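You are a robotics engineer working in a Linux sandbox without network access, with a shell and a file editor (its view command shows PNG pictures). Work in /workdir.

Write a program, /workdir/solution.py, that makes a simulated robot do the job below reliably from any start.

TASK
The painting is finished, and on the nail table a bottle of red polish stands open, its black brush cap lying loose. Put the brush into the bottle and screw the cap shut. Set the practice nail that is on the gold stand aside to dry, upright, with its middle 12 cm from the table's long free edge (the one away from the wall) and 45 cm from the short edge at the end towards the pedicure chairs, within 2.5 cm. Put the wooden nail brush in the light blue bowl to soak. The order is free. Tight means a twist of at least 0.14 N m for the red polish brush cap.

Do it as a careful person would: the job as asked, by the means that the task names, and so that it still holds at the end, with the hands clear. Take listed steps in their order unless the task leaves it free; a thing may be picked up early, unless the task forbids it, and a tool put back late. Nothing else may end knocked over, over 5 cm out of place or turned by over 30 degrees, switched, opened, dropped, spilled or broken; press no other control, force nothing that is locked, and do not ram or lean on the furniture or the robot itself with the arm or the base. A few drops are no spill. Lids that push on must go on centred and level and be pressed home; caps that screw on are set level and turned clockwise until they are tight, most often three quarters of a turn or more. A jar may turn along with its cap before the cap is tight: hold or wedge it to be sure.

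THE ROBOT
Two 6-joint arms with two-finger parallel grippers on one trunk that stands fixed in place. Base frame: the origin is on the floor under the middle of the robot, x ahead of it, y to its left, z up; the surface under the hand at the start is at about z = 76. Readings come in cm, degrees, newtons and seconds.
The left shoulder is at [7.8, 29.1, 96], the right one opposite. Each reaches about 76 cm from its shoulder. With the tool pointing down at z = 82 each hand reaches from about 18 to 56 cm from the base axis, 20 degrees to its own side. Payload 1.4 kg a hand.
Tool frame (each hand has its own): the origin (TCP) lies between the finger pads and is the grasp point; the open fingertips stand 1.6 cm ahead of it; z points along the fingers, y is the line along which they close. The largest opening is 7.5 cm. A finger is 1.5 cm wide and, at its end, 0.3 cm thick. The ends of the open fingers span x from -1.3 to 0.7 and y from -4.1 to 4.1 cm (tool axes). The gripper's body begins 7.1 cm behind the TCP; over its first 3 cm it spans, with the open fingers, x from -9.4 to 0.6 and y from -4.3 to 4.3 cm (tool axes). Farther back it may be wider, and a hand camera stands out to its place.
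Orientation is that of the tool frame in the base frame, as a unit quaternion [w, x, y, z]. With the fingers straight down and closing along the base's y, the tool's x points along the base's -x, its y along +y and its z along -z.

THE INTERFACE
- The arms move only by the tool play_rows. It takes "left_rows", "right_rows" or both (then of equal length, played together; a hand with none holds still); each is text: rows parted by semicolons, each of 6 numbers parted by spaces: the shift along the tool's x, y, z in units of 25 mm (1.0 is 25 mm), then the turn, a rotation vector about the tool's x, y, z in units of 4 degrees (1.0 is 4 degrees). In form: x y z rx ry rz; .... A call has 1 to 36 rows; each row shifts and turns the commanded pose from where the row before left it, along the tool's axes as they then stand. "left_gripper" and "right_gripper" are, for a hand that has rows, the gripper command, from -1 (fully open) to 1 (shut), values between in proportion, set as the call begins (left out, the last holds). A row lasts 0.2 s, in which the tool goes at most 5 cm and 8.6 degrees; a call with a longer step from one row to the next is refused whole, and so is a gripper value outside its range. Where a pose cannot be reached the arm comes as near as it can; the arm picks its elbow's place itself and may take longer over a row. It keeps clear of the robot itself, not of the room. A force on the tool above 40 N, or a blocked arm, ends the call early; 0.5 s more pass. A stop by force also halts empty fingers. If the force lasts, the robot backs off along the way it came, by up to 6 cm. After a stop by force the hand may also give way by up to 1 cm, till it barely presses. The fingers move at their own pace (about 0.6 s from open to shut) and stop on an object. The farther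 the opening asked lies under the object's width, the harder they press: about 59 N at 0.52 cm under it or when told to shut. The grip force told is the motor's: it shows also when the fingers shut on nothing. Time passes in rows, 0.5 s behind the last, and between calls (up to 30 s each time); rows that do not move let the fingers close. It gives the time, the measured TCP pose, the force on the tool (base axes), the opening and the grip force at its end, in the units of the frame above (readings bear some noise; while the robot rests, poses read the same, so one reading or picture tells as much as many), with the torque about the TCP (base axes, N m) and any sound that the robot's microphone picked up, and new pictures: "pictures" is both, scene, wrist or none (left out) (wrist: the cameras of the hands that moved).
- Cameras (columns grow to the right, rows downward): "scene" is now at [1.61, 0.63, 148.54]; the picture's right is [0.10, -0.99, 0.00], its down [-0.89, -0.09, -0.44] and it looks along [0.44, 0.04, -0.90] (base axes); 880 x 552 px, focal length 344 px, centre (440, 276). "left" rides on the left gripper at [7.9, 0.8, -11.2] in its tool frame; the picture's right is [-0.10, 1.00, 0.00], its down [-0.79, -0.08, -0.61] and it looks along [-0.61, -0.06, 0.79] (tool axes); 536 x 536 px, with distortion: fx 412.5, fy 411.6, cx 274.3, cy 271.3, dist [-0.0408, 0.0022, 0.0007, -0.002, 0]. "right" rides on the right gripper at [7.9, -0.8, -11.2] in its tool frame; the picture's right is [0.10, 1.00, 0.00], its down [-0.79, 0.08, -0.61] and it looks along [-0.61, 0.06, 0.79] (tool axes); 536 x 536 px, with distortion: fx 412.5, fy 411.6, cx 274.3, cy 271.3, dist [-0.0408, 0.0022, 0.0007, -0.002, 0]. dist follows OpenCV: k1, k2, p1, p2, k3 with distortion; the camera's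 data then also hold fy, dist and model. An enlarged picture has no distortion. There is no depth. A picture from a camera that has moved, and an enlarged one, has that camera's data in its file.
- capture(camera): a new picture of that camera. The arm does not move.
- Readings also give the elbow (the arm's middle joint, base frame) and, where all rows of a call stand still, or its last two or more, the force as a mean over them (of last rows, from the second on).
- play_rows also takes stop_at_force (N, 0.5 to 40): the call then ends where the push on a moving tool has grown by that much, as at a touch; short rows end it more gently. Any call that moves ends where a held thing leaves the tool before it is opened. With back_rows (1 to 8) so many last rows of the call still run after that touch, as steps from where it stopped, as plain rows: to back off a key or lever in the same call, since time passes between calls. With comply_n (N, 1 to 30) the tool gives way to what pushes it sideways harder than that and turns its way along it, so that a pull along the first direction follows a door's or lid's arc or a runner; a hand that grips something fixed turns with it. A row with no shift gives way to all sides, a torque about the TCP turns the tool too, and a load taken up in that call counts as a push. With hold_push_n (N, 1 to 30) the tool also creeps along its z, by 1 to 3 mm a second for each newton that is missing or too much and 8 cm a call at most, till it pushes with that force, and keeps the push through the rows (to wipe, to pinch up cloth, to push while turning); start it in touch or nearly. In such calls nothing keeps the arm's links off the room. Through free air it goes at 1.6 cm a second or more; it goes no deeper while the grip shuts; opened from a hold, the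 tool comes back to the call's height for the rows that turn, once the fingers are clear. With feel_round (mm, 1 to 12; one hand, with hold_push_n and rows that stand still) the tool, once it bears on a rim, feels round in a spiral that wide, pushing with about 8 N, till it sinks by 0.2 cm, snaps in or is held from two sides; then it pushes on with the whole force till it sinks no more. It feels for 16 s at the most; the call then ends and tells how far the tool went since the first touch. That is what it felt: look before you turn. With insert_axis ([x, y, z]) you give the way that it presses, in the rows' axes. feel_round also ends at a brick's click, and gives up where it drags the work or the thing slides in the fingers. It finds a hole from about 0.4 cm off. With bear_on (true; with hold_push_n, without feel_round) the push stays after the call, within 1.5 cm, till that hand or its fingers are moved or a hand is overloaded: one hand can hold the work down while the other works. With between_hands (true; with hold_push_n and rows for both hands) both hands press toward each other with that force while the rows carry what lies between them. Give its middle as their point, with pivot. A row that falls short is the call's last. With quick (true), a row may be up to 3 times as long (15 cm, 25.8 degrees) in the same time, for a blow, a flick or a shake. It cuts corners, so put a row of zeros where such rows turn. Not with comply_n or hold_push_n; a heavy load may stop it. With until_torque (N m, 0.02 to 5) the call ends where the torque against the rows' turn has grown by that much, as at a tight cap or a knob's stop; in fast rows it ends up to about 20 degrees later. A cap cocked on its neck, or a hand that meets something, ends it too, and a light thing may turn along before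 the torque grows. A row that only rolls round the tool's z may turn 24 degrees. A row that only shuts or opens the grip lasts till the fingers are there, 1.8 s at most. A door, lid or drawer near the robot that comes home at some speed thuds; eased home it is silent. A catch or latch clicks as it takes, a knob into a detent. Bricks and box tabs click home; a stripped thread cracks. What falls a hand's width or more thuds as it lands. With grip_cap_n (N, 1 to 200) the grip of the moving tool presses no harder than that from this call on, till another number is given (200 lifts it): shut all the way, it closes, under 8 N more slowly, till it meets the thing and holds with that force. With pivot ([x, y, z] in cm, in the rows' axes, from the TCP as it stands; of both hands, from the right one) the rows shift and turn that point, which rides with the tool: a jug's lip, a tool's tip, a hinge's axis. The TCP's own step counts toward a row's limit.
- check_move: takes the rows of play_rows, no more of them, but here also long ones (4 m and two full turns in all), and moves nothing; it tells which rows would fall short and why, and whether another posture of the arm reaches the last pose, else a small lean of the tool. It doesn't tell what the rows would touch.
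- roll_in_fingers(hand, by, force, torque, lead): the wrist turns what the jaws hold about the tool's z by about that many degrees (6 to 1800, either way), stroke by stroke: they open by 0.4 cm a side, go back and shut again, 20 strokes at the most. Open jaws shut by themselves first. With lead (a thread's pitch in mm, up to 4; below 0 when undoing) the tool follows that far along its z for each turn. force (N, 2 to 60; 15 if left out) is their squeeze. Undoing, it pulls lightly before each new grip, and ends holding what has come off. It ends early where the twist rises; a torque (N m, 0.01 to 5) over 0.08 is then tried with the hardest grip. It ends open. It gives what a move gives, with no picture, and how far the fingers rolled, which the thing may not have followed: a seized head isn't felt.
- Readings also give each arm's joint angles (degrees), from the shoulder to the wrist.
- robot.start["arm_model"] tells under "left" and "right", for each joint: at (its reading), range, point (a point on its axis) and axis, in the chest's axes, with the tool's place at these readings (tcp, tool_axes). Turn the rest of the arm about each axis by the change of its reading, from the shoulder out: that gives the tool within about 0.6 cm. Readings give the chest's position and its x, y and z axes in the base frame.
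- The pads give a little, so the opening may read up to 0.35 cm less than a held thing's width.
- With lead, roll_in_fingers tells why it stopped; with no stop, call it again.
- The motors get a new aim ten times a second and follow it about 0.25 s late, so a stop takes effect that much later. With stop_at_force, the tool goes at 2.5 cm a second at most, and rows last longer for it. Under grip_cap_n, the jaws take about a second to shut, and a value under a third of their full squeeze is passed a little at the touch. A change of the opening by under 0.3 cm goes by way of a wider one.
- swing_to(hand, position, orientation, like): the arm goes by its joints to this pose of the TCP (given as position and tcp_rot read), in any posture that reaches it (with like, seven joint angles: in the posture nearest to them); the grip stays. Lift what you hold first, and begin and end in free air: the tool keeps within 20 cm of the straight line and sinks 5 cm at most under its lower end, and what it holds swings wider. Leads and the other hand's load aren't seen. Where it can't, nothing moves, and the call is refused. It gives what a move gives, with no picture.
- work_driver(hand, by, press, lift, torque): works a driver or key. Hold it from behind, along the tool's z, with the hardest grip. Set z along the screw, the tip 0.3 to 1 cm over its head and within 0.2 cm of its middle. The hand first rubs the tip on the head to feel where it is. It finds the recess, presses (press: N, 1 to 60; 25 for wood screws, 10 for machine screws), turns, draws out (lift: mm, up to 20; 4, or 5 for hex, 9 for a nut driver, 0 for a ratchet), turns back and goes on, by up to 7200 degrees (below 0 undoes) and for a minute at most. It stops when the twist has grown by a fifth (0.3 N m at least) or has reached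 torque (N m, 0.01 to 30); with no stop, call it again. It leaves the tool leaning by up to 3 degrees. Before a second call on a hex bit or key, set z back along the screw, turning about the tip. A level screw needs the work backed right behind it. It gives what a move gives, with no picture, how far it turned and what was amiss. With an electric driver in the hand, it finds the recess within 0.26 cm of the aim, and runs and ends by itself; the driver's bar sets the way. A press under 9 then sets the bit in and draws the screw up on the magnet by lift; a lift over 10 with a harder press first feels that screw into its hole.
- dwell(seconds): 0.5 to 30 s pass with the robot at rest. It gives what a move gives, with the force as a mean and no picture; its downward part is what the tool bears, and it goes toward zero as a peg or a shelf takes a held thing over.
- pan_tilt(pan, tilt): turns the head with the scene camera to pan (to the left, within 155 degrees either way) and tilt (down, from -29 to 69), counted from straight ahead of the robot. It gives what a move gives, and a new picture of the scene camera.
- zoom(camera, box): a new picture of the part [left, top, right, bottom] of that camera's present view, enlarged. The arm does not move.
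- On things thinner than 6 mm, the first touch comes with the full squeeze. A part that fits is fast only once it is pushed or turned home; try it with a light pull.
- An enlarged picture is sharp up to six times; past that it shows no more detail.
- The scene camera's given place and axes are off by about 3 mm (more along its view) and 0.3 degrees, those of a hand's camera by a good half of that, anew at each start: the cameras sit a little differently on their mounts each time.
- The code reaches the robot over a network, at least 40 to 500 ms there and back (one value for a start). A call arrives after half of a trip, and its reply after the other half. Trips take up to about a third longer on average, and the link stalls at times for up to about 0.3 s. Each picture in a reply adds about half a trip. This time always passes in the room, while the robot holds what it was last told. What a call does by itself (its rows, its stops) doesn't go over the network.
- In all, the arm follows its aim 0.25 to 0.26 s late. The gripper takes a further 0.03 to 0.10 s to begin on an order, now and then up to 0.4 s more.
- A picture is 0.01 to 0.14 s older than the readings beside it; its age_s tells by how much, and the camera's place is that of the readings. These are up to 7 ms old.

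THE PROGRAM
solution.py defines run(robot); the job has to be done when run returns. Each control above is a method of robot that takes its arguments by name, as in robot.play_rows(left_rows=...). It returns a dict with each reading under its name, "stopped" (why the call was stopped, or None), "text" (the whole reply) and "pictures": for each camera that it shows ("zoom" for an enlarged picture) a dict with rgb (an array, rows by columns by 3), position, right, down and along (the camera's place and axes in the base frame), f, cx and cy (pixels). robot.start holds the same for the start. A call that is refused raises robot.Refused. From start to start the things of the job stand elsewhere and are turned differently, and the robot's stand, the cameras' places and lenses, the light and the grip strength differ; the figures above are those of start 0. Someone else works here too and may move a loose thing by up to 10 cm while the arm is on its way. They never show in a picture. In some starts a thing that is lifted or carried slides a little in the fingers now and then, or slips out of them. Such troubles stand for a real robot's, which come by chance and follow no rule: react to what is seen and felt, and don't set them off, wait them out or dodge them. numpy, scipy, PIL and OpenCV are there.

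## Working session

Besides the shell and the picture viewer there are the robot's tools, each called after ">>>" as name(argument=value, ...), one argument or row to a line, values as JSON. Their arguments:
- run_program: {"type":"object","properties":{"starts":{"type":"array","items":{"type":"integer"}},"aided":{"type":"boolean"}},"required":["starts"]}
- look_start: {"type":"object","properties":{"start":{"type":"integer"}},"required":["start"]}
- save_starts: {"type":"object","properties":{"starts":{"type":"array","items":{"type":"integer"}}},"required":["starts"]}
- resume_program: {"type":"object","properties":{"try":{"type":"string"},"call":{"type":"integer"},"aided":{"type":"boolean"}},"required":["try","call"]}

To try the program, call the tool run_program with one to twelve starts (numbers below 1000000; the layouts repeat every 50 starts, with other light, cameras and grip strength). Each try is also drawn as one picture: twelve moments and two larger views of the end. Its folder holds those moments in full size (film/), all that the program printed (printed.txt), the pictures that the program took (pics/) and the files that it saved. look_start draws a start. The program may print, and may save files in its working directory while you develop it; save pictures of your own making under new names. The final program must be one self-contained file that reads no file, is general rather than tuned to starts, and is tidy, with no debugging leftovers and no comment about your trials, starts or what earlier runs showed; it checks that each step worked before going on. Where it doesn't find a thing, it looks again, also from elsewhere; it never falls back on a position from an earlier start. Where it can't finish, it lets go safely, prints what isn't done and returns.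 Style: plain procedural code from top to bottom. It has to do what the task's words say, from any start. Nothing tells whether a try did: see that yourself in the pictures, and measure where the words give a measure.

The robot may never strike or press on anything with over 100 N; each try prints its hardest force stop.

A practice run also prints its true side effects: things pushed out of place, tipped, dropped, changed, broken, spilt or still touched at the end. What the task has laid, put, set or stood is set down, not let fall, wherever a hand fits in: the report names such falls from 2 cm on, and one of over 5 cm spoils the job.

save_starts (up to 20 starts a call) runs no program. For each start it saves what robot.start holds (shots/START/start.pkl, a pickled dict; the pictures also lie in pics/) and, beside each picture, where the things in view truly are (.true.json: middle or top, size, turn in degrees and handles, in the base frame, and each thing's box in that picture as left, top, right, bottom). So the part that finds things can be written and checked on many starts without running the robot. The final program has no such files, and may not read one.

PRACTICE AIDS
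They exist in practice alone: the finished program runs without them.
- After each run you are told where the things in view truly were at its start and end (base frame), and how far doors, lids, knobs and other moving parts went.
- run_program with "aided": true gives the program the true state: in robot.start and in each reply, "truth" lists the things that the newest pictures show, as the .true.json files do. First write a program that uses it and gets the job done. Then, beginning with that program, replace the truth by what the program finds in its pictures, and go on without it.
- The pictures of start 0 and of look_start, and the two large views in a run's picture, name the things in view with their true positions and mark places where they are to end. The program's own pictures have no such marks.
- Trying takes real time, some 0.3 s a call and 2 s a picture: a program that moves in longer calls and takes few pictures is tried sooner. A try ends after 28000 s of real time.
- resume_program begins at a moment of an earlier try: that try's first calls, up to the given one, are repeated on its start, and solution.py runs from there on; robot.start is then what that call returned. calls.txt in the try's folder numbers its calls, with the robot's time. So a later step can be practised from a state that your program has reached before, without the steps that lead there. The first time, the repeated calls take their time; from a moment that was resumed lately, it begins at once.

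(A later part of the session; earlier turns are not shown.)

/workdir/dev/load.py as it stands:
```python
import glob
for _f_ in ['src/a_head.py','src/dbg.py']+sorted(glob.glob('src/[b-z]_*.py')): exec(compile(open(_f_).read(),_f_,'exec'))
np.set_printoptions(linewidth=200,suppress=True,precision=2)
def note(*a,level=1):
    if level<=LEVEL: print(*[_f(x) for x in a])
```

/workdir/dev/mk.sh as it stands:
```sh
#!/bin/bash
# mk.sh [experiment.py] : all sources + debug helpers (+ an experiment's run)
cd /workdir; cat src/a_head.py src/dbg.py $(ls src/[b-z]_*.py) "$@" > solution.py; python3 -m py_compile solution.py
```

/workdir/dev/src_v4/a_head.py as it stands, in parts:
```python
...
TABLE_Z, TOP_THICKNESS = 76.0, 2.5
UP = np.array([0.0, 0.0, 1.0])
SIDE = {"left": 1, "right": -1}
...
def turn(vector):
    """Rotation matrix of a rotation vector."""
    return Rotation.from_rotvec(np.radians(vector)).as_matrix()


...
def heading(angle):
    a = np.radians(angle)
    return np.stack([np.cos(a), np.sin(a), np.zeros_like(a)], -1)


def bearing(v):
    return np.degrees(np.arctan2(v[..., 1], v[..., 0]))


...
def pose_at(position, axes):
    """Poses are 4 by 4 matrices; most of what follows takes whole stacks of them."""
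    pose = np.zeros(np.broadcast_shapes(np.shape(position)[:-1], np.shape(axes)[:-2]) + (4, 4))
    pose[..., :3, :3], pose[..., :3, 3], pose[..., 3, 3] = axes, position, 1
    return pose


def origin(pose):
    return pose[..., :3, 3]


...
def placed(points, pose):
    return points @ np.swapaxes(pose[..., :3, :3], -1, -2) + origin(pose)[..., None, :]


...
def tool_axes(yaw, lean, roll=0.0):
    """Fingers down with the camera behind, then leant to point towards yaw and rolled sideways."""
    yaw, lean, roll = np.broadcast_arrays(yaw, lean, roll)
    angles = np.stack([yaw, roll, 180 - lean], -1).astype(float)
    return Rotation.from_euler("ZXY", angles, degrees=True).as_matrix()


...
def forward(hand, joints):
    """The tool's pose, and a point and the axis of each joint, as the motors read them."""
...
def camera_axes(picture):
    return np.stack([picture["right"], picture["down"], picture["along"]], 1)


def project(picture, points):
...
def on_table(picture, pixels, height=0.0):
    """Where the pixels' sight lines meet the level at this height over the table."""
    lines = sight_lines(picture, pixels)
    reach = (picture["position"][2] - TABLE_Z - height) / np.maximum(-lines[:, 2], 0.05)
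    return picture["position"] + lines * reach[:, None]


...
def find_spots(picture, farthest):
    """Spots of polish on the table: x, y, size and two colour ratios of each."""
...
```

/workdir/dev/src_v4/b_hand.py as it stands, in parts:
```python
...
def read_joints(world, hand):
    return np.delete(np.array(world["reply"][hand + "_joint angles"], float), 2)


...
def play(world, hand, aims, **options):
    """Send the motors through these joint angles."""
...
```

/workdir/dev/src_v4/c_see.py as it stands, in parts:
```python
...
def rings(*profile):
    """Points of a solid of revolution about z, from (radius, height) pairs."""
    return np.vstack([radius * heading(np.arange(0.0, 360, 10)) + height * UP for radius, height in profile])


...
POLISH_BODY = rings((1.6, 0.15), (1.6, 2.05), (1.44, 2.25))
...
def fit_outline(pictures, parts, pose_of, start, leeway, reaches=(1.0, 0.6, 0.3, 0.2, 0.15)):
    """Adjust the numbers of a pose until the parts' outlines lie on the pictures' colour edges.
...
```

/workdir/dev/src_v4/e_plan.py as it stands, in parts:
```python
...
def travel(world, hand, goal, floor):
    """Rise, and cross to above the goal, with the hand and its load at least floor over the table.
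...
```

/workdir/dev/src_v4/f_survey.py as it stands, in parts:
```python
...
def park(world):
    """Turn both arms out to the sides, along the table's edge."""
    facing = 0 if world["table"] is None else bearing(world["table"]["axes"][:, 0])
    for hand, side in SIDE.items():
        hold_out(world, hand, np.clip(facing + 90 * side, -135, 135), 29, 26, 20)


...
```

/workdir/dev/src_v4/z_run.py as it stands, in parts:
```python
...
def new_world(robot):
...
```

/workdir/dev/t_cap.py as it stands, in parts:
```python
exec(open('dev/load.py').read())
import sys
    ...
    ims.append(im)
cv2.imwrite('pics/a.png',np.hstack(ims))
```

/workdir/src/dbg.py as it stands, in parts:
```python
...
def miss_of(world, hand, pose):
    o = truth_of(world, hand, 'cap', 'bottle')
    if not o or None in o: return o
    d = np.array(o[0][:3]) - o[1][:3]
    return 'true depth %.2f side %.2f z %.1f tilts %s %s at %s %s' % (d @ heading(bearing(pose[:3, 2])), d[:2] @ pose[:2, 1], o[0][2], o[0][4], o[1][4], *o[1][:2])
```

>>> run_program(
  starts=[1049,2011,2013,2014,2023,2004,2019,2012],
  aided=true,
)

```text
start 1049: the program ran to its end; ended at 279 s after 154 calls; force stops 0; side effects: none; picture: runs/057_start1049/film.png
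truly, at the start (base frame, cm): red polish middle [45.8, 8.9, 78.4], turned 114.0 degrees; practice nail on the gold stand middle [57.5, -15.7, 77.3], turned 4.0 degrees; nail table top [65.5, -7.5, 76.0], turned 0.0 degrees; nail brush middle [65.8, 8.5, 77.7], turned -132.0 degrees; soak bowl middle [42.0, -22.9, 78.8], turned 176.0 degrees; red polish brush cap middle [45.3, -10.1, 77.1], turned 0.0 degrees; pink polish brush cap middle [60.0, 0.0, 80.2], turned -90.0 degrees; pink polish middle [60.0, 0.0, 78.4], turned -90.0 degrees
truly, at the end (base frame, cm): red polish middle [46.0, 9.2, 78.4], turned 115.0 degrees; practice nail on the gold stand middle [57.5, -15.7, 77.3], turned 4.0 degrees; nail table top [65.5, -7.5, 76.0], turned 0.0 degrees; nail brush middle [65.8, 8.5, 77.7], turned -132.0 degrees; soak bowl middle [42.0, -22.9, 78.8], turned 176.0 degrees
truly, parts that move: nail lamp key slides from 0 (shut) to 2 (open) mm: -0 at the start, -0 to -0 on the way, -0 at the end
cap on

start 2011: the program ran to its end; ended at 210 s after 144 calls; force stops 0; side effects: none; picture: runs/057_start2011/film.png
truly, at the start (base frame, cm): red polish middle [40.7, 17.9, 78.4], turned -7.0 degrees; practice nail on the gold stand middle [56.1, 4.4, 77.3], turned 132.0 degrees; nail table top [65.8, 12.7, 76.0], turned 45.0 degrees; nail brush middle [33.7, 29.5, 77.7], turned 12.0 degrees; soak bowl middle [60.9, -22.9, 78.8], turned -10.0 degrees; pink polish brush cap middle [56.6, 14.1, 80.2], turned -45.0 degrees; pink polish middle [56.6, 14.1, 78.4], turned -45.0 degrees; red polish brush cap middle [53.3, -3.4, 77.1], turned 45.0 degrees; nail lamp middle [56.6, 42.4, 80.8], turned 45.0 degrees; yellow hand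 towel middle [28.7, 54.4, 76.3], its own corners [[28.3, 32.9, 76.3], [48.7, 52.5, 76.3], [29.5, 73.9, 76.3], [9.1, 54.3, 76.3]], 100% lying open; coral polish brush cap middle [65.8, 13.4, 80.2], turned -25.0 degrees; coral polish middle [65.8, 13.4, 78.4], turned -25.0 degrees
truly, at the end (base frame, cm): red polish middle [40.6, 18.1, 78.4], turned -7.0 degrees; practice nail on the gold stand middle [56.1, 4.4, 77.3], turned 132.0 degrees; nail table top [65.8, 12.7, 76.0], turned 45.0 degrees; nail brush middle [33.7, 29.5, 77.7], turned 12.0 degrees; soak bowl middle [60.9, -22.9, 78.8], turned -10.0 degrees
truly, parts that move: nail lamp key slides from 0 (shut) to 2 (open) mm: -0 at the start, -0 to -0 on the way, -0 at the end; massage lotion pump slides from 0 (shut) to 13 (open) mm: -0 at the start, -0 to -0 on the way, -0 at the end
cap on

start 2013: the program ran to its end; ended at 157 s after 117 calls; force stops 0; side effects: none; picture: runs/057_start2013/film.png
truly, at the start (base frame, cm): red polish middle [38.9, 2.1, 78.4], turned -89.0 degrees; practice nail on the gold stand middle [53.8, 4.6, 77.3], turned -178.0 degrees; nail table top [65.5, -2.5, 76.0], turned 0.0 degrees; nail brush middle [65.8, 22.8, 77.7], turned 140.0 degrees; soak bowl middle [42.7, -20.9, 78.8], turned -55.0 degrees; red polish brush cap middle [45.3, -5.1, 77.1], turned 0.0 degrees; pink polish brush cap middle [60.0, 5.0, 80.2], turned -90.0 degrees; pink polish middle [60.0, 5.0, 78.4], turned -90.0 degrees; practice nail on the grey stand middle [59.7, -18.5, 77.3], turned 0.0 degrees; coral polish brush cap middle [66.0, -2.0, 80.2], turned -70.0 degrees
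truly, at the end (base frame, cm): red polish middle [39.2, 1.8, 78.4], turned -89.0 degrees; practice nail on the gold stand middle [53.8, 4.6, 77.3], turned -178.0 degrees; nail table top [65.5, -2.5, 76.0], turned 0.0 degrees; nail brush middle [65.8, 22.8, 77.7], turned 140.0 degrees; soak bowl middle [42.7, -20.9, 78.8], turned -55.0 degrees
truly, parts that move: nail lamp key slides from 0 (shut) to 2 (open) mm: -0 at the start, -0 to -0 on the way, -0 at the end
cap on

start 2014: the program ran to its end; ended at 190 s after 116 calls; force stops 0; side effects: none; picture: runs/057_start2014/film.png
truly, at the start (base frame, cm): red polish middle [54.6, 4.6, 78.4], turned 93.0 degrees; practice nail on the gold stand middle [62.9, -16.3, 77.3], turned 0.0 degrees; nail table top [65.5, -7.5, 76.0], turned 0.0 degrees; nail brush middle [65.9, 15.6, 77.7], turned 50.0 degrees; soak bowl middle [45.6, -18.9, 78.8], turned -112.0 degrees; red polish brush cap middle [45.0, -8.5, 77.1], turned 1.0 degrees; pink polish brush cap middle [60.0, 0.0, 80.2], turned -90.0 degrees; pink polish middle [60.0, 0.0, 78.4], turned -90.0 degrees; practice nail on the grey stand middle [59.7, -23.5, 77.3], turned 0.0 degrees; coral polish brush cap middle [66.0, -7.0, 80.2], turned -70.0 degrees
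truly, at the end (base frame, cm): red polish middle [55.3, 4.4, 78.4], turned 93.0 degrees; practice nail on the gold stand middle [62.9, -16.3, 77.3], turned 0.0 degrees; nail table top [65.5, -7.5, 76.0], turned 0.0 degrees; nail brush middle [65.9, 15.6, 77.7], turned 50.0 degrees; soak bowl middle [45.6, -18.9, 78.8], turned -112.0 degrees
truly, parts that move: nail lamp key slides from 0 (shut) to 2 (open) mm: -0 at the start, -0 to -0 on the way, -0 at the end
cap on

start 2023: the program ran to its end; ended at 187 s after 137 calls; force stops 0; side effects: none; picture: runs/057_start2023/film.png
truly, at the start (base frame, cm): red polish middle [46.3, 15.2, 78.4], turned 154.0 degrees; practice nail on the gold stand middle [61.3, -4.3, 77.3], turned -40.0 degrees; nail table top [70.5, -2.5, 76.0], turned 0.0 degrees; nail brush middle [61.6, 32.1, 77.7], turned 89.0 degrees; soak bowl middle [44.3, -26.1, 78.8], turned 82.0 degrees; red polish brush cap middle [50.3, -5.1, 77.1], turned 0.0 degrees; pink polish brush cap middle [65.0, 5.0, 80.2], turned -90.0 degrees
truly, at the end (base frame, cm): red polish middle [46.2, 15.5, 78.4], turned 153.0 degrees; practice nail on the gold stand middle [61.3, -4.3, 77.3], turned -40.0 degrees; nail table top [70.5, -2.5, 76.0], turned 0.0 degrees; nail brush middle [61.6, 32.1, 77.7], turned 89.0 degrees; soak bowl middle [44.3, -26.1, 78.8], turned 82.0 degrees
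truly, parts that move: nail lamp key slides from 0 (shut) to 2 (open) mm: -0 at the start, -0 to -0 on the way, -0 at the end
cap on

start 2004: the program ran to its end; ended at 205 s after 155 calls; force stops 0; side effects: none; picture: runs/057_start2004/film.png
truly, at the start (base frame, cm): red polish middle [47.0, 18.9, 78.4], turned -62.0 degrees; practice nail on the gold stand middle [55.1, -4.6, 77.3], turned 89.0 degrees; nail table top [65.5, -7.5, 76.0], turned 0.0 degrees; nail brush middle [59.3, 26.5, 77.7], turned 113.0 degrees; soak bowl middle [43.1, -23.0, 78.8], turned 28.0 degrees; red polish brush cap middle [45.3, -10.1, 77.1], turned 0.0 degrees; pink polish brush cap middle [60.0, 0.0, 80.2], turned -90.0 degrees; pink polish middle [60.0, 0.0, 78.4], turned -90.0 degrees; coral polish brush cap middle [66.0, -7.0, 80.2], turned -70.0 degrees; coral polish middle [66.0, -7.0, 78.4], turned -70.0 degrees
truly, at the end (base frame, cm): red polish middle [47.1, 19.0, 78.4], turned -62.0 degrees; practice nail on the gold stand middle [55.1, -4.6, 77.3], turned 89.0 degrees; nail table top [65.5, -7.5, 76.0], turned 0.0 degrees; nail brush middle [59.3, 26.5, 77.7], turned 113.0 degrees; soak bowl middle [43.1, -23.0, 78.8], turned 28.0 degrees
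truly, parts that move: nail lamp key slides from 0 (shut) to 2 (open) mm: -0 at the start, -0 to -0 on the way, -0 at the end
cap on

start 2019: the program ran to its end; ended at 300 s after 183 calls; force stops 0; side effects: none; picture: runs/057_start2019/film.png
truly, at the start (base frame, cm): red polish middle [35.2, -38.7, 78.4], turned -43.0 degrees; practice nail on the gold stand middle [29.3, -40.9, 77.3], turned -150.0 degrees; nail table top [41.0, -51.6, 76.0], turned -45.0 degrees; nail brush middle [60.7, -22.1, 77.7], turned -66.0 degrees; soak bowl middle [6.2, -51.1, 78.8], turned 43.0 degrees; red polish brush cap middle [24.9, -39.2, 77.1], turned -45.0 degrees; pink polish brush cap middle [42.4, -42.4, 80.2], turned -135.0 degrees; coral polish brush cap middle [41.7, -51.6, 80.2], turned -115.0 degrees; pink polish middle [42.4, -42.4, 78.4], turned -135.0 degrees; coral polish middle [41.7, -51.6, 78.4], turned -115.0 degrees; practice nail on the grey stand middle [25.6, -58.8, 77.3], turned -45.0 degrees; practice nail on the green stand middle [35.4, -63.6, 77.3], turned -45.0 degrees; white buffer block middle [54.4, -58.7, 77.2], turned -20.0 degrees; nail lamp key middle [67.9, -39.6, 85.9], slid to -0.0 (shut 0.0, open 0.2)
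truly, at the end (base frame, cm): red polish middle [35.6, -38.6, 78.4], turned -42.0 degrees; practice nail on the gold stand middle [29.3, -40.9, 77.3], turned -150.0 degrees; nail table top [41.0, -51.6, 76.0], turned -45.0 degrees; nail brush middle [60.7, -22.1, 77.7], turned -66.0 degrees; soak bowl middle [6.2, -51.1, 78.8], turned 43.0 degrees
truly, parts that move: nail lamp key slides from 0 (shut) to 2 (open) mm: -0 at the start, -0 to -0 on the way, -0 at the end; sanitiser spray trigger turns from 0 (shut) to 20 (open) degrees: -0 at the start, -0 to -0 on the way, -0 at the end
cap on

start 2012: the program ran to its end; ended at 337 s after 195 calls; force stops 0; side effects: none; picture: runs/057_start2012/film.png
truly, at the start (base frame, cm): red polish middle [50.6, -4.5, 78.4], turned -13.0 degrees; practice nail on the gold stand middle [64.0, -15.0, 77.3], turned -123.0 degrees; nail table top [70.5, -12.5, 76.0], turned 0.0 degrees; nail brush middle [61.3, 3.0, 77.7], turned -42.0 degrees; soak bowl middle [48.6, -34.2, 78.8], turned 102.0 degrees; red polish brush cap middle [50.3, -15.1, 77.1], turned 0.0 degrees; practice nail on the grey stand middle [64.7, -28.5, 77.3], turned 0.0 degrees; pink polish brush cap middle [65.0, -5.0, 80.2], turned -90.0 degrees; practice nail on the black stand middle [65.9, -36.0, 77.3], turned 0.0 degrees; pink polish middle [65.0, -5.0, 78.4], turned -90.0 degrees; coral polish brush cap middle [71.0, -12.0, 80.2], turned -70.0 degrees
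truly, at the end (base frame, cm): red polish middle [50.4, -4.4, 78.4], turned -11.0 degrees; practice nail on the gold stand middle [64.0, -15.0, 77.3], turned -123.0 degrees; nail table top [70.5, -12.5, 76.0], turned 0.0 degrees; nail brush middle [61.3, 3.0, 77.7], turned -42.0 degrees; soak bowl middle [48.6, -34.2, 78.8], turned 102.0 degrees
truly, parts that move: nail lamp key slides from 0 (shut) to 2 (open) mm: -0 at the start, -0 to -0 on the way, -0 at the end
cap on
```

```bash
cd /workdir && for d in runs/057*; do echo "== $d"; grep -E "in hand|  dab|sight" $d/more.txt | head -19 | cut -c1-150 | sed 's/true depth/D/; s/side/S/; s/\[(.*//'; done
```

```text
== runs/057_start1049
 in hand [-0.16 -0.35 -0.11 0.33 -1.64 -0.24] [0.47 0.94] tilt 93.62 
 in hand [0.17 -0.16 0.03 -0.02 -0.07 0.21] [0.59 0.91] tilt 0.33 
 sight [0.07 0.09 0.01] [0.58] [-5.77 0.31 8.21]
  dab 0 [0. 0.] [-0. 0.13 4.49] [0.26 0.43 3.41] D -0.11 S 0.60 z 84.3 tilts 2 2 at 45.9 9.0
  dab 1 [-0.03 -0.03] [-0.09 -0.08 4.03] [0.04 0.14 3.38] D -0.31 S 0.39 z 84.3 tilts 1 0 at 45.8 8.9
  dab 2 [0.25 -0.03] [0.21 0. 3.78] [0.19 -0.13 2.61] D -0.10 S 0.10 z 83.4 tilts 1 0 at 45.8 8.9
 sight [0.05 0.03 -0.03] [0.58] [-0.59 0.4 7.4]
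  dab 0 [0. 0.] [0.04 0.07 1.34] [0.13 0.2 0.44] D -0.01 S 0.30 z 81.2 tilts 1 1 at 45.8 8.9
  dab 1 [-0.03 -0.03] [-0.01 0.11 1.12] [0.04 0.1 0.42] D -0.11 S 0.30 z 81.1 tilts 1 0 at 45.8 8.9
  dab 2 [-0.07 -0.03] [-0.08 -0.06 0.78] [0. 0.04 0.42] D -0.21 S 0.29 z 81.1 tilts 1 0 at 45.8 8.9
  dab 3 [0.12 -0.05] [0.09 0.04 0.9] [0.22 -0.03 0.4] D -0.01 S 0.30 z 81.2 tilts 1 1 at 45.8 8.9
  dab 4 [-0.2 0.] [-0.28 -0.1 0.47] [-0.2 0.07 0.45] D -0.30 S 0.09 z 81.2 tilts 1 0 at 45.8 9.0
 sight [0.12 0.03 0.18] [0.52] [-0.79 0.59 6.96]
  dab 0 [0. 0.] [-0.04 0.05 1.11] [0.13 0.19 0.24] D 0.09 S 0.30 z 81.2 tilts 1 1 at 45.8 9.0
== runs/057_start2004
 in hand [-0.31 0.16 -0.27 -0.64 -0.95 1.05] [0.22 0.94] tilt 94.12 
 in hand [0.02 -0.09 -0.12 -0.55 1.32 1.11] [0.48 0.94] tilt 1.94 
 sight [0.03 0.09 0.02] [0.58] [-5.17 -2.55 7.99]
  dab 0 [0. 0.] [0.14 0.15 4.4] [0.08 0.01 2.99] D -0.15 S 0.17 z 83.5 tilts 0 0 at 47.0 18.9
 sight [0.08 -0.07 -0.01] [0.53] [-0.34 -0.17 7.01]
  dab 0 [0. 0.] [0.1 0.15 1.26] [0.29 0.27 0.55] D 0.08 S 0.18 z 81.2 tilts 1 3 at 47.1 19.0
  dab 1 [0. 0.] [-0. 0.01 0.98] [0. 0.17 0.55] D -0.05 S 0.13 z 81.1 tilts 1 0 at 47.0 18.9
  dab 2 [-0.07 -0.05] [-0.12 -0.13 0.9] [-0.11 0.07 0.56] D -0.28 S 0.12 z 81.1 tilts 1 0 at 47.0 18.9
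  dab 3 [0.1 -0.03] [-0.04 -0.17 0.66] [0.1 -0.04 0.53] D -0.08 S -0.18 z 81.1 tilts 1 0 at 47.0 18.9
  dab 4 [0.15 0.03] [0.12 -0.02 0.75] [0.27 0.16 0.6] D 0.13 S 0.05 z 81.1 tilts 1 0 at 47.0 18.9
 sight [0. 0.13 0.06] [0.62] [-0.31 -0.49 6.57]
  dab 0 [0. 0.] [0.16 0.11 1.19] [0.2 0.19 0.49] D 0.17 S 0.14 z 81.1 tilts 1 0 at 47.0 18.9
  dab 1 [0. 0.] [-0.02 -0.06 0.93] [-0.05 0.08 0.46] D -0.09 S 0.04 z 81.1 tilts 1 0 at 47.0 18.9
  dab 2 [0.1 0.] [0.12 -0.03 0.76] [0.24 0.1 0.53] D 0.04 S 0.09 z 81.2 tilts 1 1 at 47.0 19.0
  dab 3 [-0.15 -0.07] [-0.2 -0.1 0.9] [-0.14 -0.02 -0.08] D 0.00 S 0.00 z 80.6 tilts 1 1 at 46.9 18.8
== runs/057_start2011
 in hand [-0.14 -0.09 0.01 0.14 -2.53 -0.13] [0.55 0.84] tilt 92.75 
 in hand [0.01 0.03 -0.09 -0.07 0.53 0.08] [0.55 0.88] tilt 0.68 
 sight [0.03 -0. 0.01] [0.67] [-5.66 -1.3 8.24]
  dab 0 [0. 0.] [0.02 -0.04 4.12] [0.16 0.31 3.53] D -0.02 S 0.41 z 84.3 tilts 2 0 at 40.7 17.9
  dab 1 [-0.15 -0.05] [-0.11 -0.07 3.96] [-0.22 0.07 3.57] D -0.29 S 0.06 z 84.3 tilts 3 0 at 40.7 17.9
  dab 2 [0.22 -0.03] [0.33 -0.02 4.07] [0.19 -0.1 2.41] D -0.10 S 0.02 z 83.1 tilts 3 0 at 40.7 17.9
 sight [-0. 0. -0.01] [0.72] [-0.56 -0.05 7.2]
  dab 0 [0. 0.] [-0. -0.03 0.77] [0.14 0.38 0.48] D 0.18 S 0.37 z 81.2 tilts 2 1 at 40.7 17.9
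  dab 1 [-0.03 -0.03] [0. -0.04 1.22] [-0.02 0.06 0.49] D -0.10 S 0.02 z 81.2 tilts 2 0 at 40.7 17.9
  dab 2 [-0.15 -0.05] [-0.25 -0.13 0.63] [-0.17 -0.1 0.53] D -0.22 S -0.06 z 81.2 tilts 3 1 at 40.6 17.9
  dab 3 [0.15 0.] [0.19 -0.03 0.96] [0.24 -0.06 -0.08] D 0.10 S -0.02 z 80.6 tilts 2 2 at 40.6 17.9
== runs/057_start2012
 in hand [-0.11 -0.03 0.23 0.35 -2.78 -0.59] [0.42 0.94] tilt 92.30 
 in hand [0.01 -0.16 0.05 0.26 0.77 -0.23] [0.53 0.77] tilt 1.10 
 sight [-0.01 -0.08 0.04] [0.7] [-5.02 3.55 8.37]
  dab 0 [0. 0.] [0.02 0.03 4.04] [0.12 -0.03 3.56] D -0.03 S 0.22 z 84.3 tilts 3 0 at 50.6 -4.5
  dab 1 [-0.18 0.12] [-0.21 0.33 4.2] [0. 0.14 3.64] D -0.34 S 0.13 z 84.4 tilts 3 4 at 50.8 -4.5
  dab 2 [0.22 -0.18] [0.14 -0.02 3.99] [0.07 -0.07 3.56] D -0.03 S 0.22 z 84.3 tilts 4 0 at 50.6 -4.5
  dab 3 [-0.25 0.07] [-0.31 0.07 3.94] [-0.28 -0.11 3.57] D -0.25 S -0.17 z 84.3 tilts 4 0 at 50.7 -4.5
  dab 4 [0.3 -0.22] [0.15 -0.25 3.69] [0.22 -0.18 2.64] D 0.16 S 0.12 z 83.3 tilts 4 0 at 50.6 -4.5
 sight [-0.02 0.04 0.01] [0.75] [-0.68 0.55 7.31]
  dab 0 [0. 0.] [0. 0.19 1.16] [0.1 -0.03 0.5] D -0.06 S 0.08 z 81.2 tilts 3 2 at 50.7 -4.5
  dab 1 [0.03 -0.07] [-0.19 -0.15 0.67] [-0.12 -0.16 0.53] D -0.25 S -0.17 z 81.2 tilts 3 0 at 50.7 -4.5
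  dab 2 [0.05 -0.07] [-0.03 -0.11 0.99] [-0.06 -0.13 0.51] D -0.22 S -0.04 z 81.2 tilts 3 1 at 50.7 -4.5
  dab 3 [-0.12 0.07] [-0.05 0.13 0.88] [-0.02 0.1 0.49] D -0.20 S 0.10 z 81.2 tilts 3 1 at 50.7 -4.5
  dab 4 [0.12 -0.07] [0.11 -0.03 0.69] [0.21 0.07 0.55] D -0.11 S 0.16 z 81.2 tilts 4 2 at 50.8 -4.4
 sight [0.04 -0.05 0.11] [0.67] [-0.71 0.62 6.89]
  dab 0 [0. 0.] [0.04 0.12 1.17] [0.29 0.03 0.4] D 0.11 S 0.20 z 81.2 tilts 3 2 at 50.8 -4.5
  dab 1 [-0.03 0.] [-0.14 0. 0.83] [-0.01 0.05 0.4] D -0.20 S 0.10 z 81.2 tilts 4 0 at 50.7 -4.5
  dab 2 [0.07 -0.07] [-0.06 -0.11 0.62] [-0.01 -0. 0.45] D -0.14 S 0.02 z 81.2 tilts 4 1 at 50.7 -4.5
  dab 3 [0.12 -0.1] [0.02 -0.11 0.93] [0.15 0. 0.39] D -0.03 S 0.22 z 81.2 tilts 4 0 at 50.7 -4.5
== runs/057_start2013
 in hand [-0.12 0.21 -0.12 -0.1 -0.32 -0.04] [0.55 0.94] tilt 95.29 
 in hand [-0.04 -0.17 -0.04 0.29 0.24 -0.36] [0.53 0.92] tilt 0.68 
 sight [0.03 -0.04 0.02] [0.78] [-0.92 5.62 8.39]
  dab 0 [0. 0.] [0.14 -0.06 4.08] [0.12 -0.05 2.66] D 0.01 S 0.10 z 83.3 tilts 1 0 at 38.9 2.1
 sight [-0.01 0.05 -0.05] [0.72] [0.15 0.45 7.21]
  dab 0 [0. 0.] [0.07 -0.03 0.94] [0.18 -0.09 -0.04] D 0.10 S -0.01 z 80.6 tilts 1 1 at 38.9 2.0
== runs/057_start2014
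 in hand [-0.17 0.05 -0.04 -0.07 -2.49 0.08] [0.5 0.94] tilt 93.13 
 in hand [-0.13 0.06 0.03 0.1 -0.36 -0.23] [0.58 0.94] tilt 0.87 
 sight [-0. -0.01 0.04] [0.81] [-3.47 4.41 8.39]
  dab 0 [0. 0.] [-0.05 0.08 4.05] [-0.02 0.04 2.95] D 0.04 S 0.22 z 83.4 tilts 3 0 at 54.6 4.6
 sight [-0.13 -0.11 0.04] [0.78] [-0.45 0.71 7.02]
  dab 0 [0. 0.] [-0.07 0.03 0.95] [0.14 -0.06 0.14] D 0.14 S 0.02 z 80.6 tilts 2 2 at 54.8 4.5
== runs/057_start2019
 in hand [-0.03 0.05 0.02 -0.43 -1.34 0.75] [0.59 0.94] tilt 94.37 
 in hand [-0.02 -0.06 -0.02 0.12 -0.29 -0.12] [0.14 0.91] tilt 0.31 
 sight [0.05 0.04 0.] [0.84] [-4.26 -3.84 8.6]
  dab 0 [0. 0.] [-0.02 -0.01 4.09] [0.46 -0.19 3.68] D -0.11 S -0.43 z 84.3 tilts 1 5 at 35.4 -38.8
  dab 1 [-0.07 -0.03] [-0.11 -0.11 3.97] [0.01 -0.05 3.69] D -0.21 S -0.08 z 84.3 tilts 1 0 at 35.2 -38.8
  dab 2 [0.15 0.18] [-0.04 0.07 4.16] [-0.04 0.15 2.75] D -0.08 S 0.07 z 83.3 tilts 1 0 at 35.2 -38.8
 sight [0.02 0.01 -0.01] [0.83] [-0.61 -0.4 7.22]
  dab 0 [0. 0.] [-0.02 0.02 0.82] [0.35 0.25 0.52] D 0.08 S -0.07 z 81.2 tilts 1 5 at 35.4 -38.6
  dab 1 [0. 0.] [0.06 -0.14 1.01] [0.16 -0.01 0.56] D -0.13 S -0.15 z 81.2 tilts 1 2 at 35.3 -38.7
  dab 2 [-0.05 0.] [-0.18 -0.11 0.63] [0.02 0.02 0.58] D -0.21 S -0.08 z 81.2 tilts 1 2 at 35.3 -38.7
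  dab 3 [0.03 0.07] [-0.12 0.01 0.82] [0.07 0.04 0.56] D -0.28 S -0.02 z 81.2 tilts 1 1 at 35.3 -38.8
  dab 4 [-0.15 -0.15] [-0.35 -0.15 0.87] [-0.12 -0.04 0.59] D -0.28 S -0.02 z 81.2 tilts 1 1 at 35.2 -38.8
 sight [0.09 0.17 0.19] [0.84] [-0.73 -0.54 6.85]
  dab 0 [0. 0.] [0.08 -0.06 1.02] [0.09 0.01 -0.14] D 0.00 S 0.00 z 80.6 tilts 1 1 at 35.3 -38.7
== runs/057_start2023
 in hand [-0.18 0. -0.02 0.15 -2.41 -0.26] [0.5 0.92] tilt 93.10 
 in hand [0.17 -0.03 0.04 0.06 -0.06 -0.06] [0.52 0.88] tilt 0.14 
 sight [0.05 0.07 0.03] [0.75] [-5.67 -1.34 8.15]
  dab 0 [0. 0.] [-0.03 -0.07 4.37] [0.14 0.16 3.54] D 0.11 S 0.49 z 84.3 tilts 3 0 at 46.3 15.2
  dab 1 [-0.2 -0.05] [-0.24 -0.04 4.07] [-0.19 0.09 3.56] D -0.15 S 0.24 z 84.3 tilts 3 0 at 46.3 15.2
  dab 2 [0.3 0.05] [0.31 0.02 4.01] [0.4 0.11 3.54] D 0.28 S 0.35 z 84.3 tilts 3 0 at 46.3 15.2
  dab 3 [-0.1 -0.12] [-0.04 -0.05 3.96] [-0.08 -0.1 2.73] D -0.10 S 0.02 z 83.4 tilts 3 0 at 46.3 15.2
 sight [0.03 -0.01 -0.03] [0.8] [-0.73 -0.13 7.68]
  dab 0 [0. 0.] [0.02 0.1 1.26] [0.16 0.24 0.5] D 0.16 S 0.27 z 81.1 tilts 3 0 at 46.3 15.2
  dab 1 [-0.03 0.] [0. -0.04 1.03] [0.07 -0. -0.02] D 0.10 S -0.02 z 80.6 tilts 3 3 at 46.2 15.3
```

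```bash
cd /workdir && cat > dev/t_roll.py <<'E'
exec(open('dev/load.py').read())
import sys,glob
ims=[]
for f in sorted(sum([glob.glob('runs/%s*/sight*.pkl'%r) for r in sys.argv[1:]],[])):
    picture,tool,load,foot,truth=pickle.load(open(f,'rb'))
    if not load or load['name']!='cap': continue
    picture['colours']=picture['colours'].astype(np.float32)
    d=heading(bearing(tool[:3,2])); s=np.cross(UP,d); 
    if s@tool[:3,1]<0: s=-s
    f0,sh0=fit_outline([picture], [("reddish", POLISH_BODY)], lambda p: pose_at(p, np.eye(3)), foot,[0.3, 0.3, 0.3], (0.8, 0.5, 0.3, 0.2, 0.12, 0.08))
    pf=lambda p: pose_at(p[:3], turn(p[3]*d))
    f1,sh1=fit_outline([picture], [("reddish", POLISH_BODY)], pf, [*foot,0],[0.3, 0.3, 0.3,8], (0.8, 0.5, 0.3, 0.2, 0.12, 0.08,0.05))
    cap=tool@load['pose']; c=origin(cap)+0.2*cap[:3,2]
    h=c[2]-f1[2]
    e0=c-f0; e1=c-placed(h*UP,pf(f1))[0]
    t=''
    if truth and None not in truth:
        dd=np.array(truth[0][:3])-truth[1][:3]; t='true D %.2f S %.2f tilt %s'%(dd@d,dd@s,truth[0][4])
    print(f[5:-4].ljust(24),'share %.2f %.2f roll %5.1f  est D %.2f S %.2f | D %.2f S %.2f'%(sh0[0,0],sh1[0,0],f1[3],e0@d,e0@s,e1@d,e1@s),t)
    im=picture['rgb'][...,::-1].copy(); im=(255*(im/255.)**0.7).astype(np.uint8)
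    for P,col in ((pose_at(f0,np.eye(3)),(255,0,0)),(pf(f1),(0,255,0))):
        for pts in (POLISH_BODY,rings((0.8,4.1),(0.8,4.9))):
            cv2.polylines(im,[cv2.convexHull(np.round(project(picture,placed(pts,P))).astype(np.int32))],True,col,1)
    cv2.putText(im,f[9:-4],(5,530),0,0.6,(0,0,255))
    ims.append(im)
ims=ims[:6]
cv2.imwrite('pics/a.png',np.vstack([np.hstack(ims[:3]),np.hstack(ims[3:6])]))
E
python3 dev/t_roll.py 057
```

```text
057_start1049/sight171   share 0.58 0.50 roll  -0.6  est D -5.19 S -0.31 | D -5.15 S -0.37 true D -5.40 S -0.20 tilt 1
057_start1049/sight208   share 0.58 0.56 roll  -0.2  est D -0.02 S -0.14 | D 0.01 S -0.16 true D -0.20 S -0.01 tilt 2
057_start1049/sight245   share 0.52 0.45 roll   0.2  est D -0.22 S 0.06 | D -0.19 S 0.07 true D -0.30 S 0.19 tilt 1
057_start2004/sight131   share 0.58 0.52 roll  -0.8  est D -5.33 S -0.20 | D -5.30 S -0.27 true D -5.54 S -0.23 tilt 2
057_start2004/sight142   share 0.53 0.42 roll   0.8  est D 0.08 S 0.07 | D 0.11 S 0.13 true D -0.09 S 0.04 tilt 0
057_start2004/sight167   share 0.62 0.41 roll  -0.4  est D -0.02 S -0.24 | D 0.02 S -0.23 true D -0.11 S -0.28 tilt 0
057_start2011/sight147   share 0.67 0.55 roll   0.6  est D -5.16 S -0.16 | D -5.14 S -0.08 true D -5.16 S -0.23 tilt 4
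057_start2011/sight171   share 0.72 0.58 roll  -0.4  est D 0.11 S 0.01 | D 0.10 S 0.00 true D 0.00 S 0.00 tilt 3
057_start2012/sight172   share 0.70 0.62 roll   1.1  est D -5.21 S -0.28 | D -5.20 S -0.17 true D -5.23 S -0.45 tilt 4
057_start2012/sight220   share 0.75 0.64 roll  -0.3  est D 0.08 S -0.15 | D 0.07 S -0.18 true D 0.06 S -0.08 tilt 4
057_start2012/sight255   share 0.67 0.53 roll  -0.1  est D 0.02 S -0.10 | D 0.03 S -0.12 true D -0.22 S -0.03 tilt 4
057_start2013/sight125   share 0.78 0.62 roll   0.1  est D -5.10 S -0.28 | D -5.08 S -0.26 true D -5.17 S -0.34 tilt 1
057_start2013/sight136   share 0.72 0.64 roll  -0.8  est D 0.17 S 0.23 | D 0.16 S 0.16 true D 0.12 S 0.19 tilt 1
057_start2014/sight149   share 0.81 0.72 roll  -0.6  est D -4.78 S 0.02 | D -4.78 S -0.05 true D -4.56 S -0.04 tilt 2
057_start2014/sight163   share 0.78 0.48 roll   1.6  est D -0.02 S 0.19 | D -0.05 S 0.32 true D 0.12 S 0.16 tilt 3
057_start2019/sight201   share 0.84 0.70 roll  -0.2  est D -5.03 S -0.12 | D -4.99 S -0.12 true D -5.23 S -0.22 tilt 1
057_start2019/sight225   share 0.83 0.80 roll   0.1  est D -0.03 S 0.08 | D -0.02 S 0.09 true D -0.15 S 0.13 tilt 2
057_start2019/sight251   share 0.84 0.75 roll  -0.1  est D -0.21 S 0.06 | D -0.16 S 0.06 true D -0.22 S 0.06 tilt 1
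057_start2023/sight132   share 0.75 0.70 roll  -0.1  est D -5.15 S -0.13 | D -5.13 S -0.14 true D -5.14 S -0.10 tilt 3
057_start2023/sight158   share 0.80 0.64 roll   0.5  est D -0.07 S -0.00 | D -0.06 S 0.04 true D -0.10 S 0.02 tilt 3
```

View /workdir/pics/a.png

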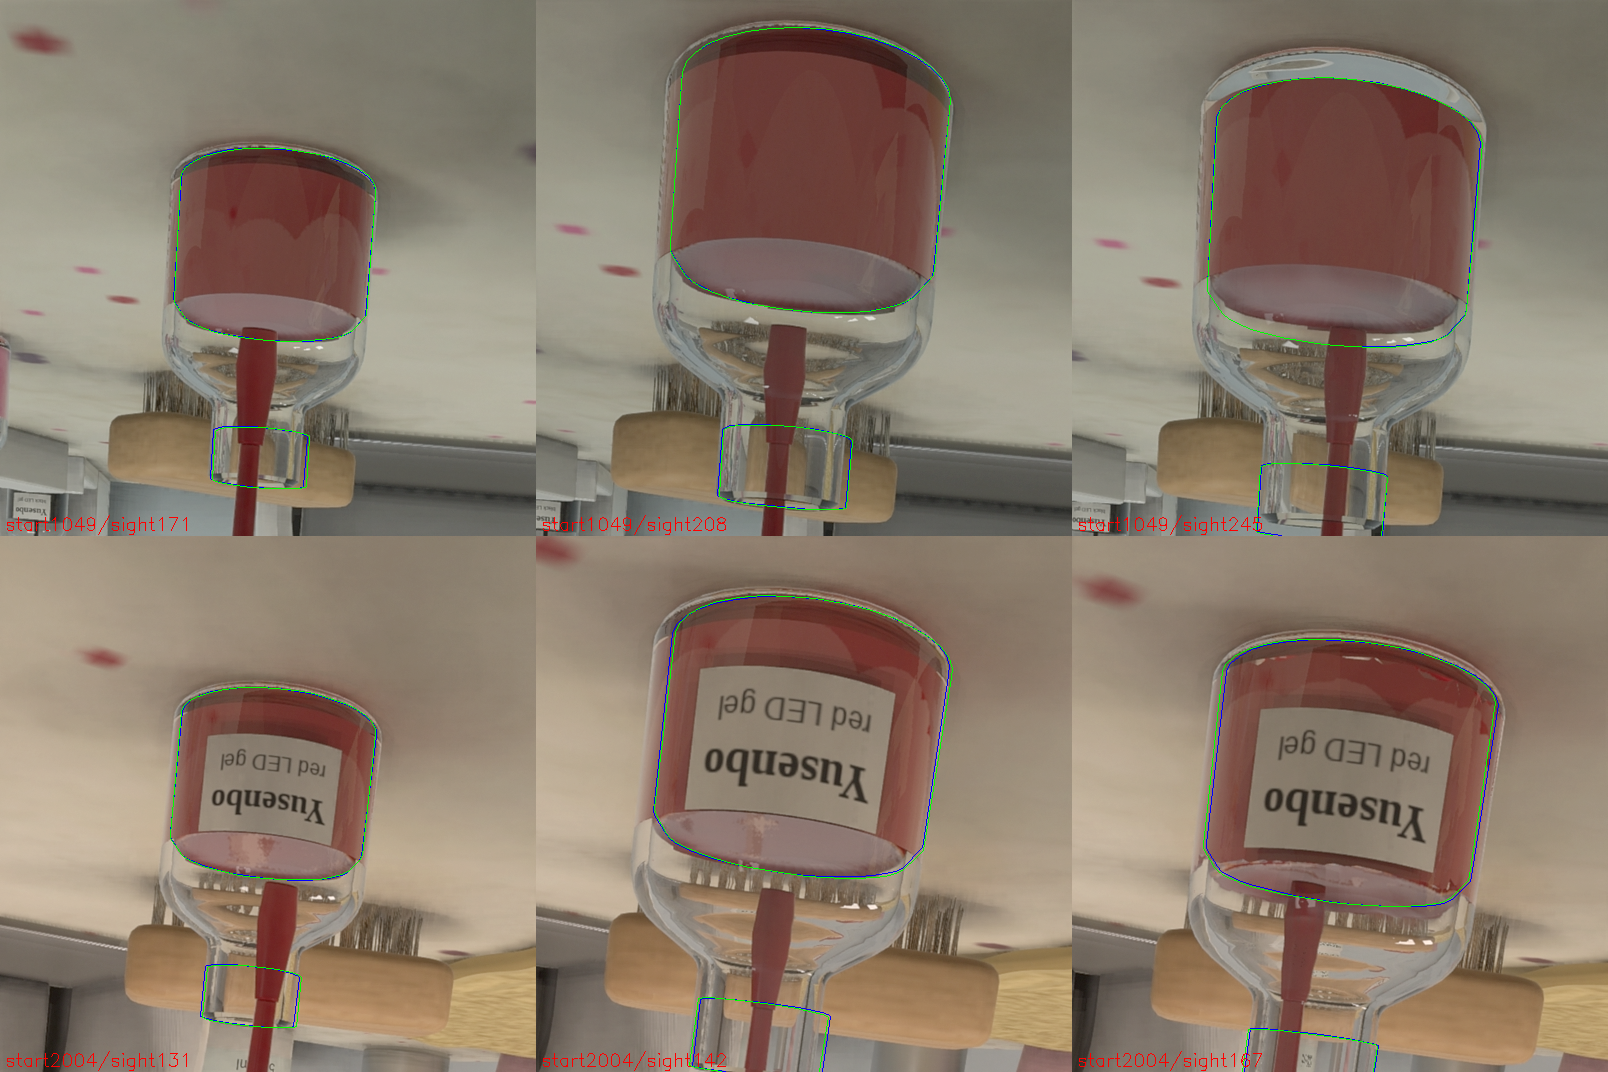

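```bash
cd /workdir && cat > dev/e_play.py <<'E'


def run(robot):
    world = new_world(robot)
    np.set_printoptions(precision=2, suppress=True, linewidth=200)
    def spots(hand):
        p = robot.capture(camera=hand)["pictures"][hand]
        return find_spots(p, 40)[:, :2], read_joints(world, hand), p
    def go(hand, q):
        a = world[hand]["aim"]; n = int(abs(q - a).max() / 1.0) + 2
        play(world, hand, np.linspace(a, q, n)[1:])
    def angle(hand, j, A, B):
        a, qa, pa = A; b, qb, pb = B
        d = np.linalg.norm(a[:, None] - b[None], axis=2); k = d.argmin(1); ok = d.min(1) < 0.8
        pix = project(pb, np.c_[b[k[ok]], np.full(ok.sum(), TABLE_Z)])
        def res(x):
            q = qb.copy(); q[j] += x[0]
            cam = forward(hand, q)[0] @ np.linalg.inv(forward(hand, qb)[0]) @ pose_at(pb["position"], camera_axes(pb))
            pic = {**pb, **dict(zip(("right", "down", "along", "position"), cam[:3].T))}
            return (on_table(pic, pix)[:, :2] - a[ok]).ravel()
        f = least_squares(res, [0.0], loss="soft_l1", f_scale=0.02)
        return f.x[0], np.median(abs(f.fun)), ok.sum()
    for hand, side in SIDE.items():
        park(world)
        pose = pose_at([44, side * 2, 90], tool_axes(-side * 10, 20))
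        travel(world, hand, pose, 12)
        q0 = world[hand]["aim"].copy()
        out = []
        for j in range(6):
            e = np.eye(6)[j]
            go(hand, q0 - 2.5 * e); go(hand, q0); A = spots(hand)
            go(hand, q0 + 2.5 * e); go(hand, q0); B = spots(hand)
            out.append("j%d %.2f (%.3f %d)" % (j + 1, *angle(hand, j, A, B)))
        print(hand, *out)
        e = np.eye(6)[0]
        go(hand, q0 - 2.5 * e); go(hand, q0); A = spots(hand); out = []
        for s in (-0.2, -0.4, -0.6, -0.9, -1.5, -1.3, -1.1, -0.9, -0.6, 0):
            go(hand, q0 + s * e); B = spots(hand)
            out.append("%.1f:%.2f" % (B[1][0] - A[1][0], angle(hand, 0, A, B)[0]))
        print("   ", *out)
E
dev/mk.sh dev/e_play.py
```

```text
(no output)
```

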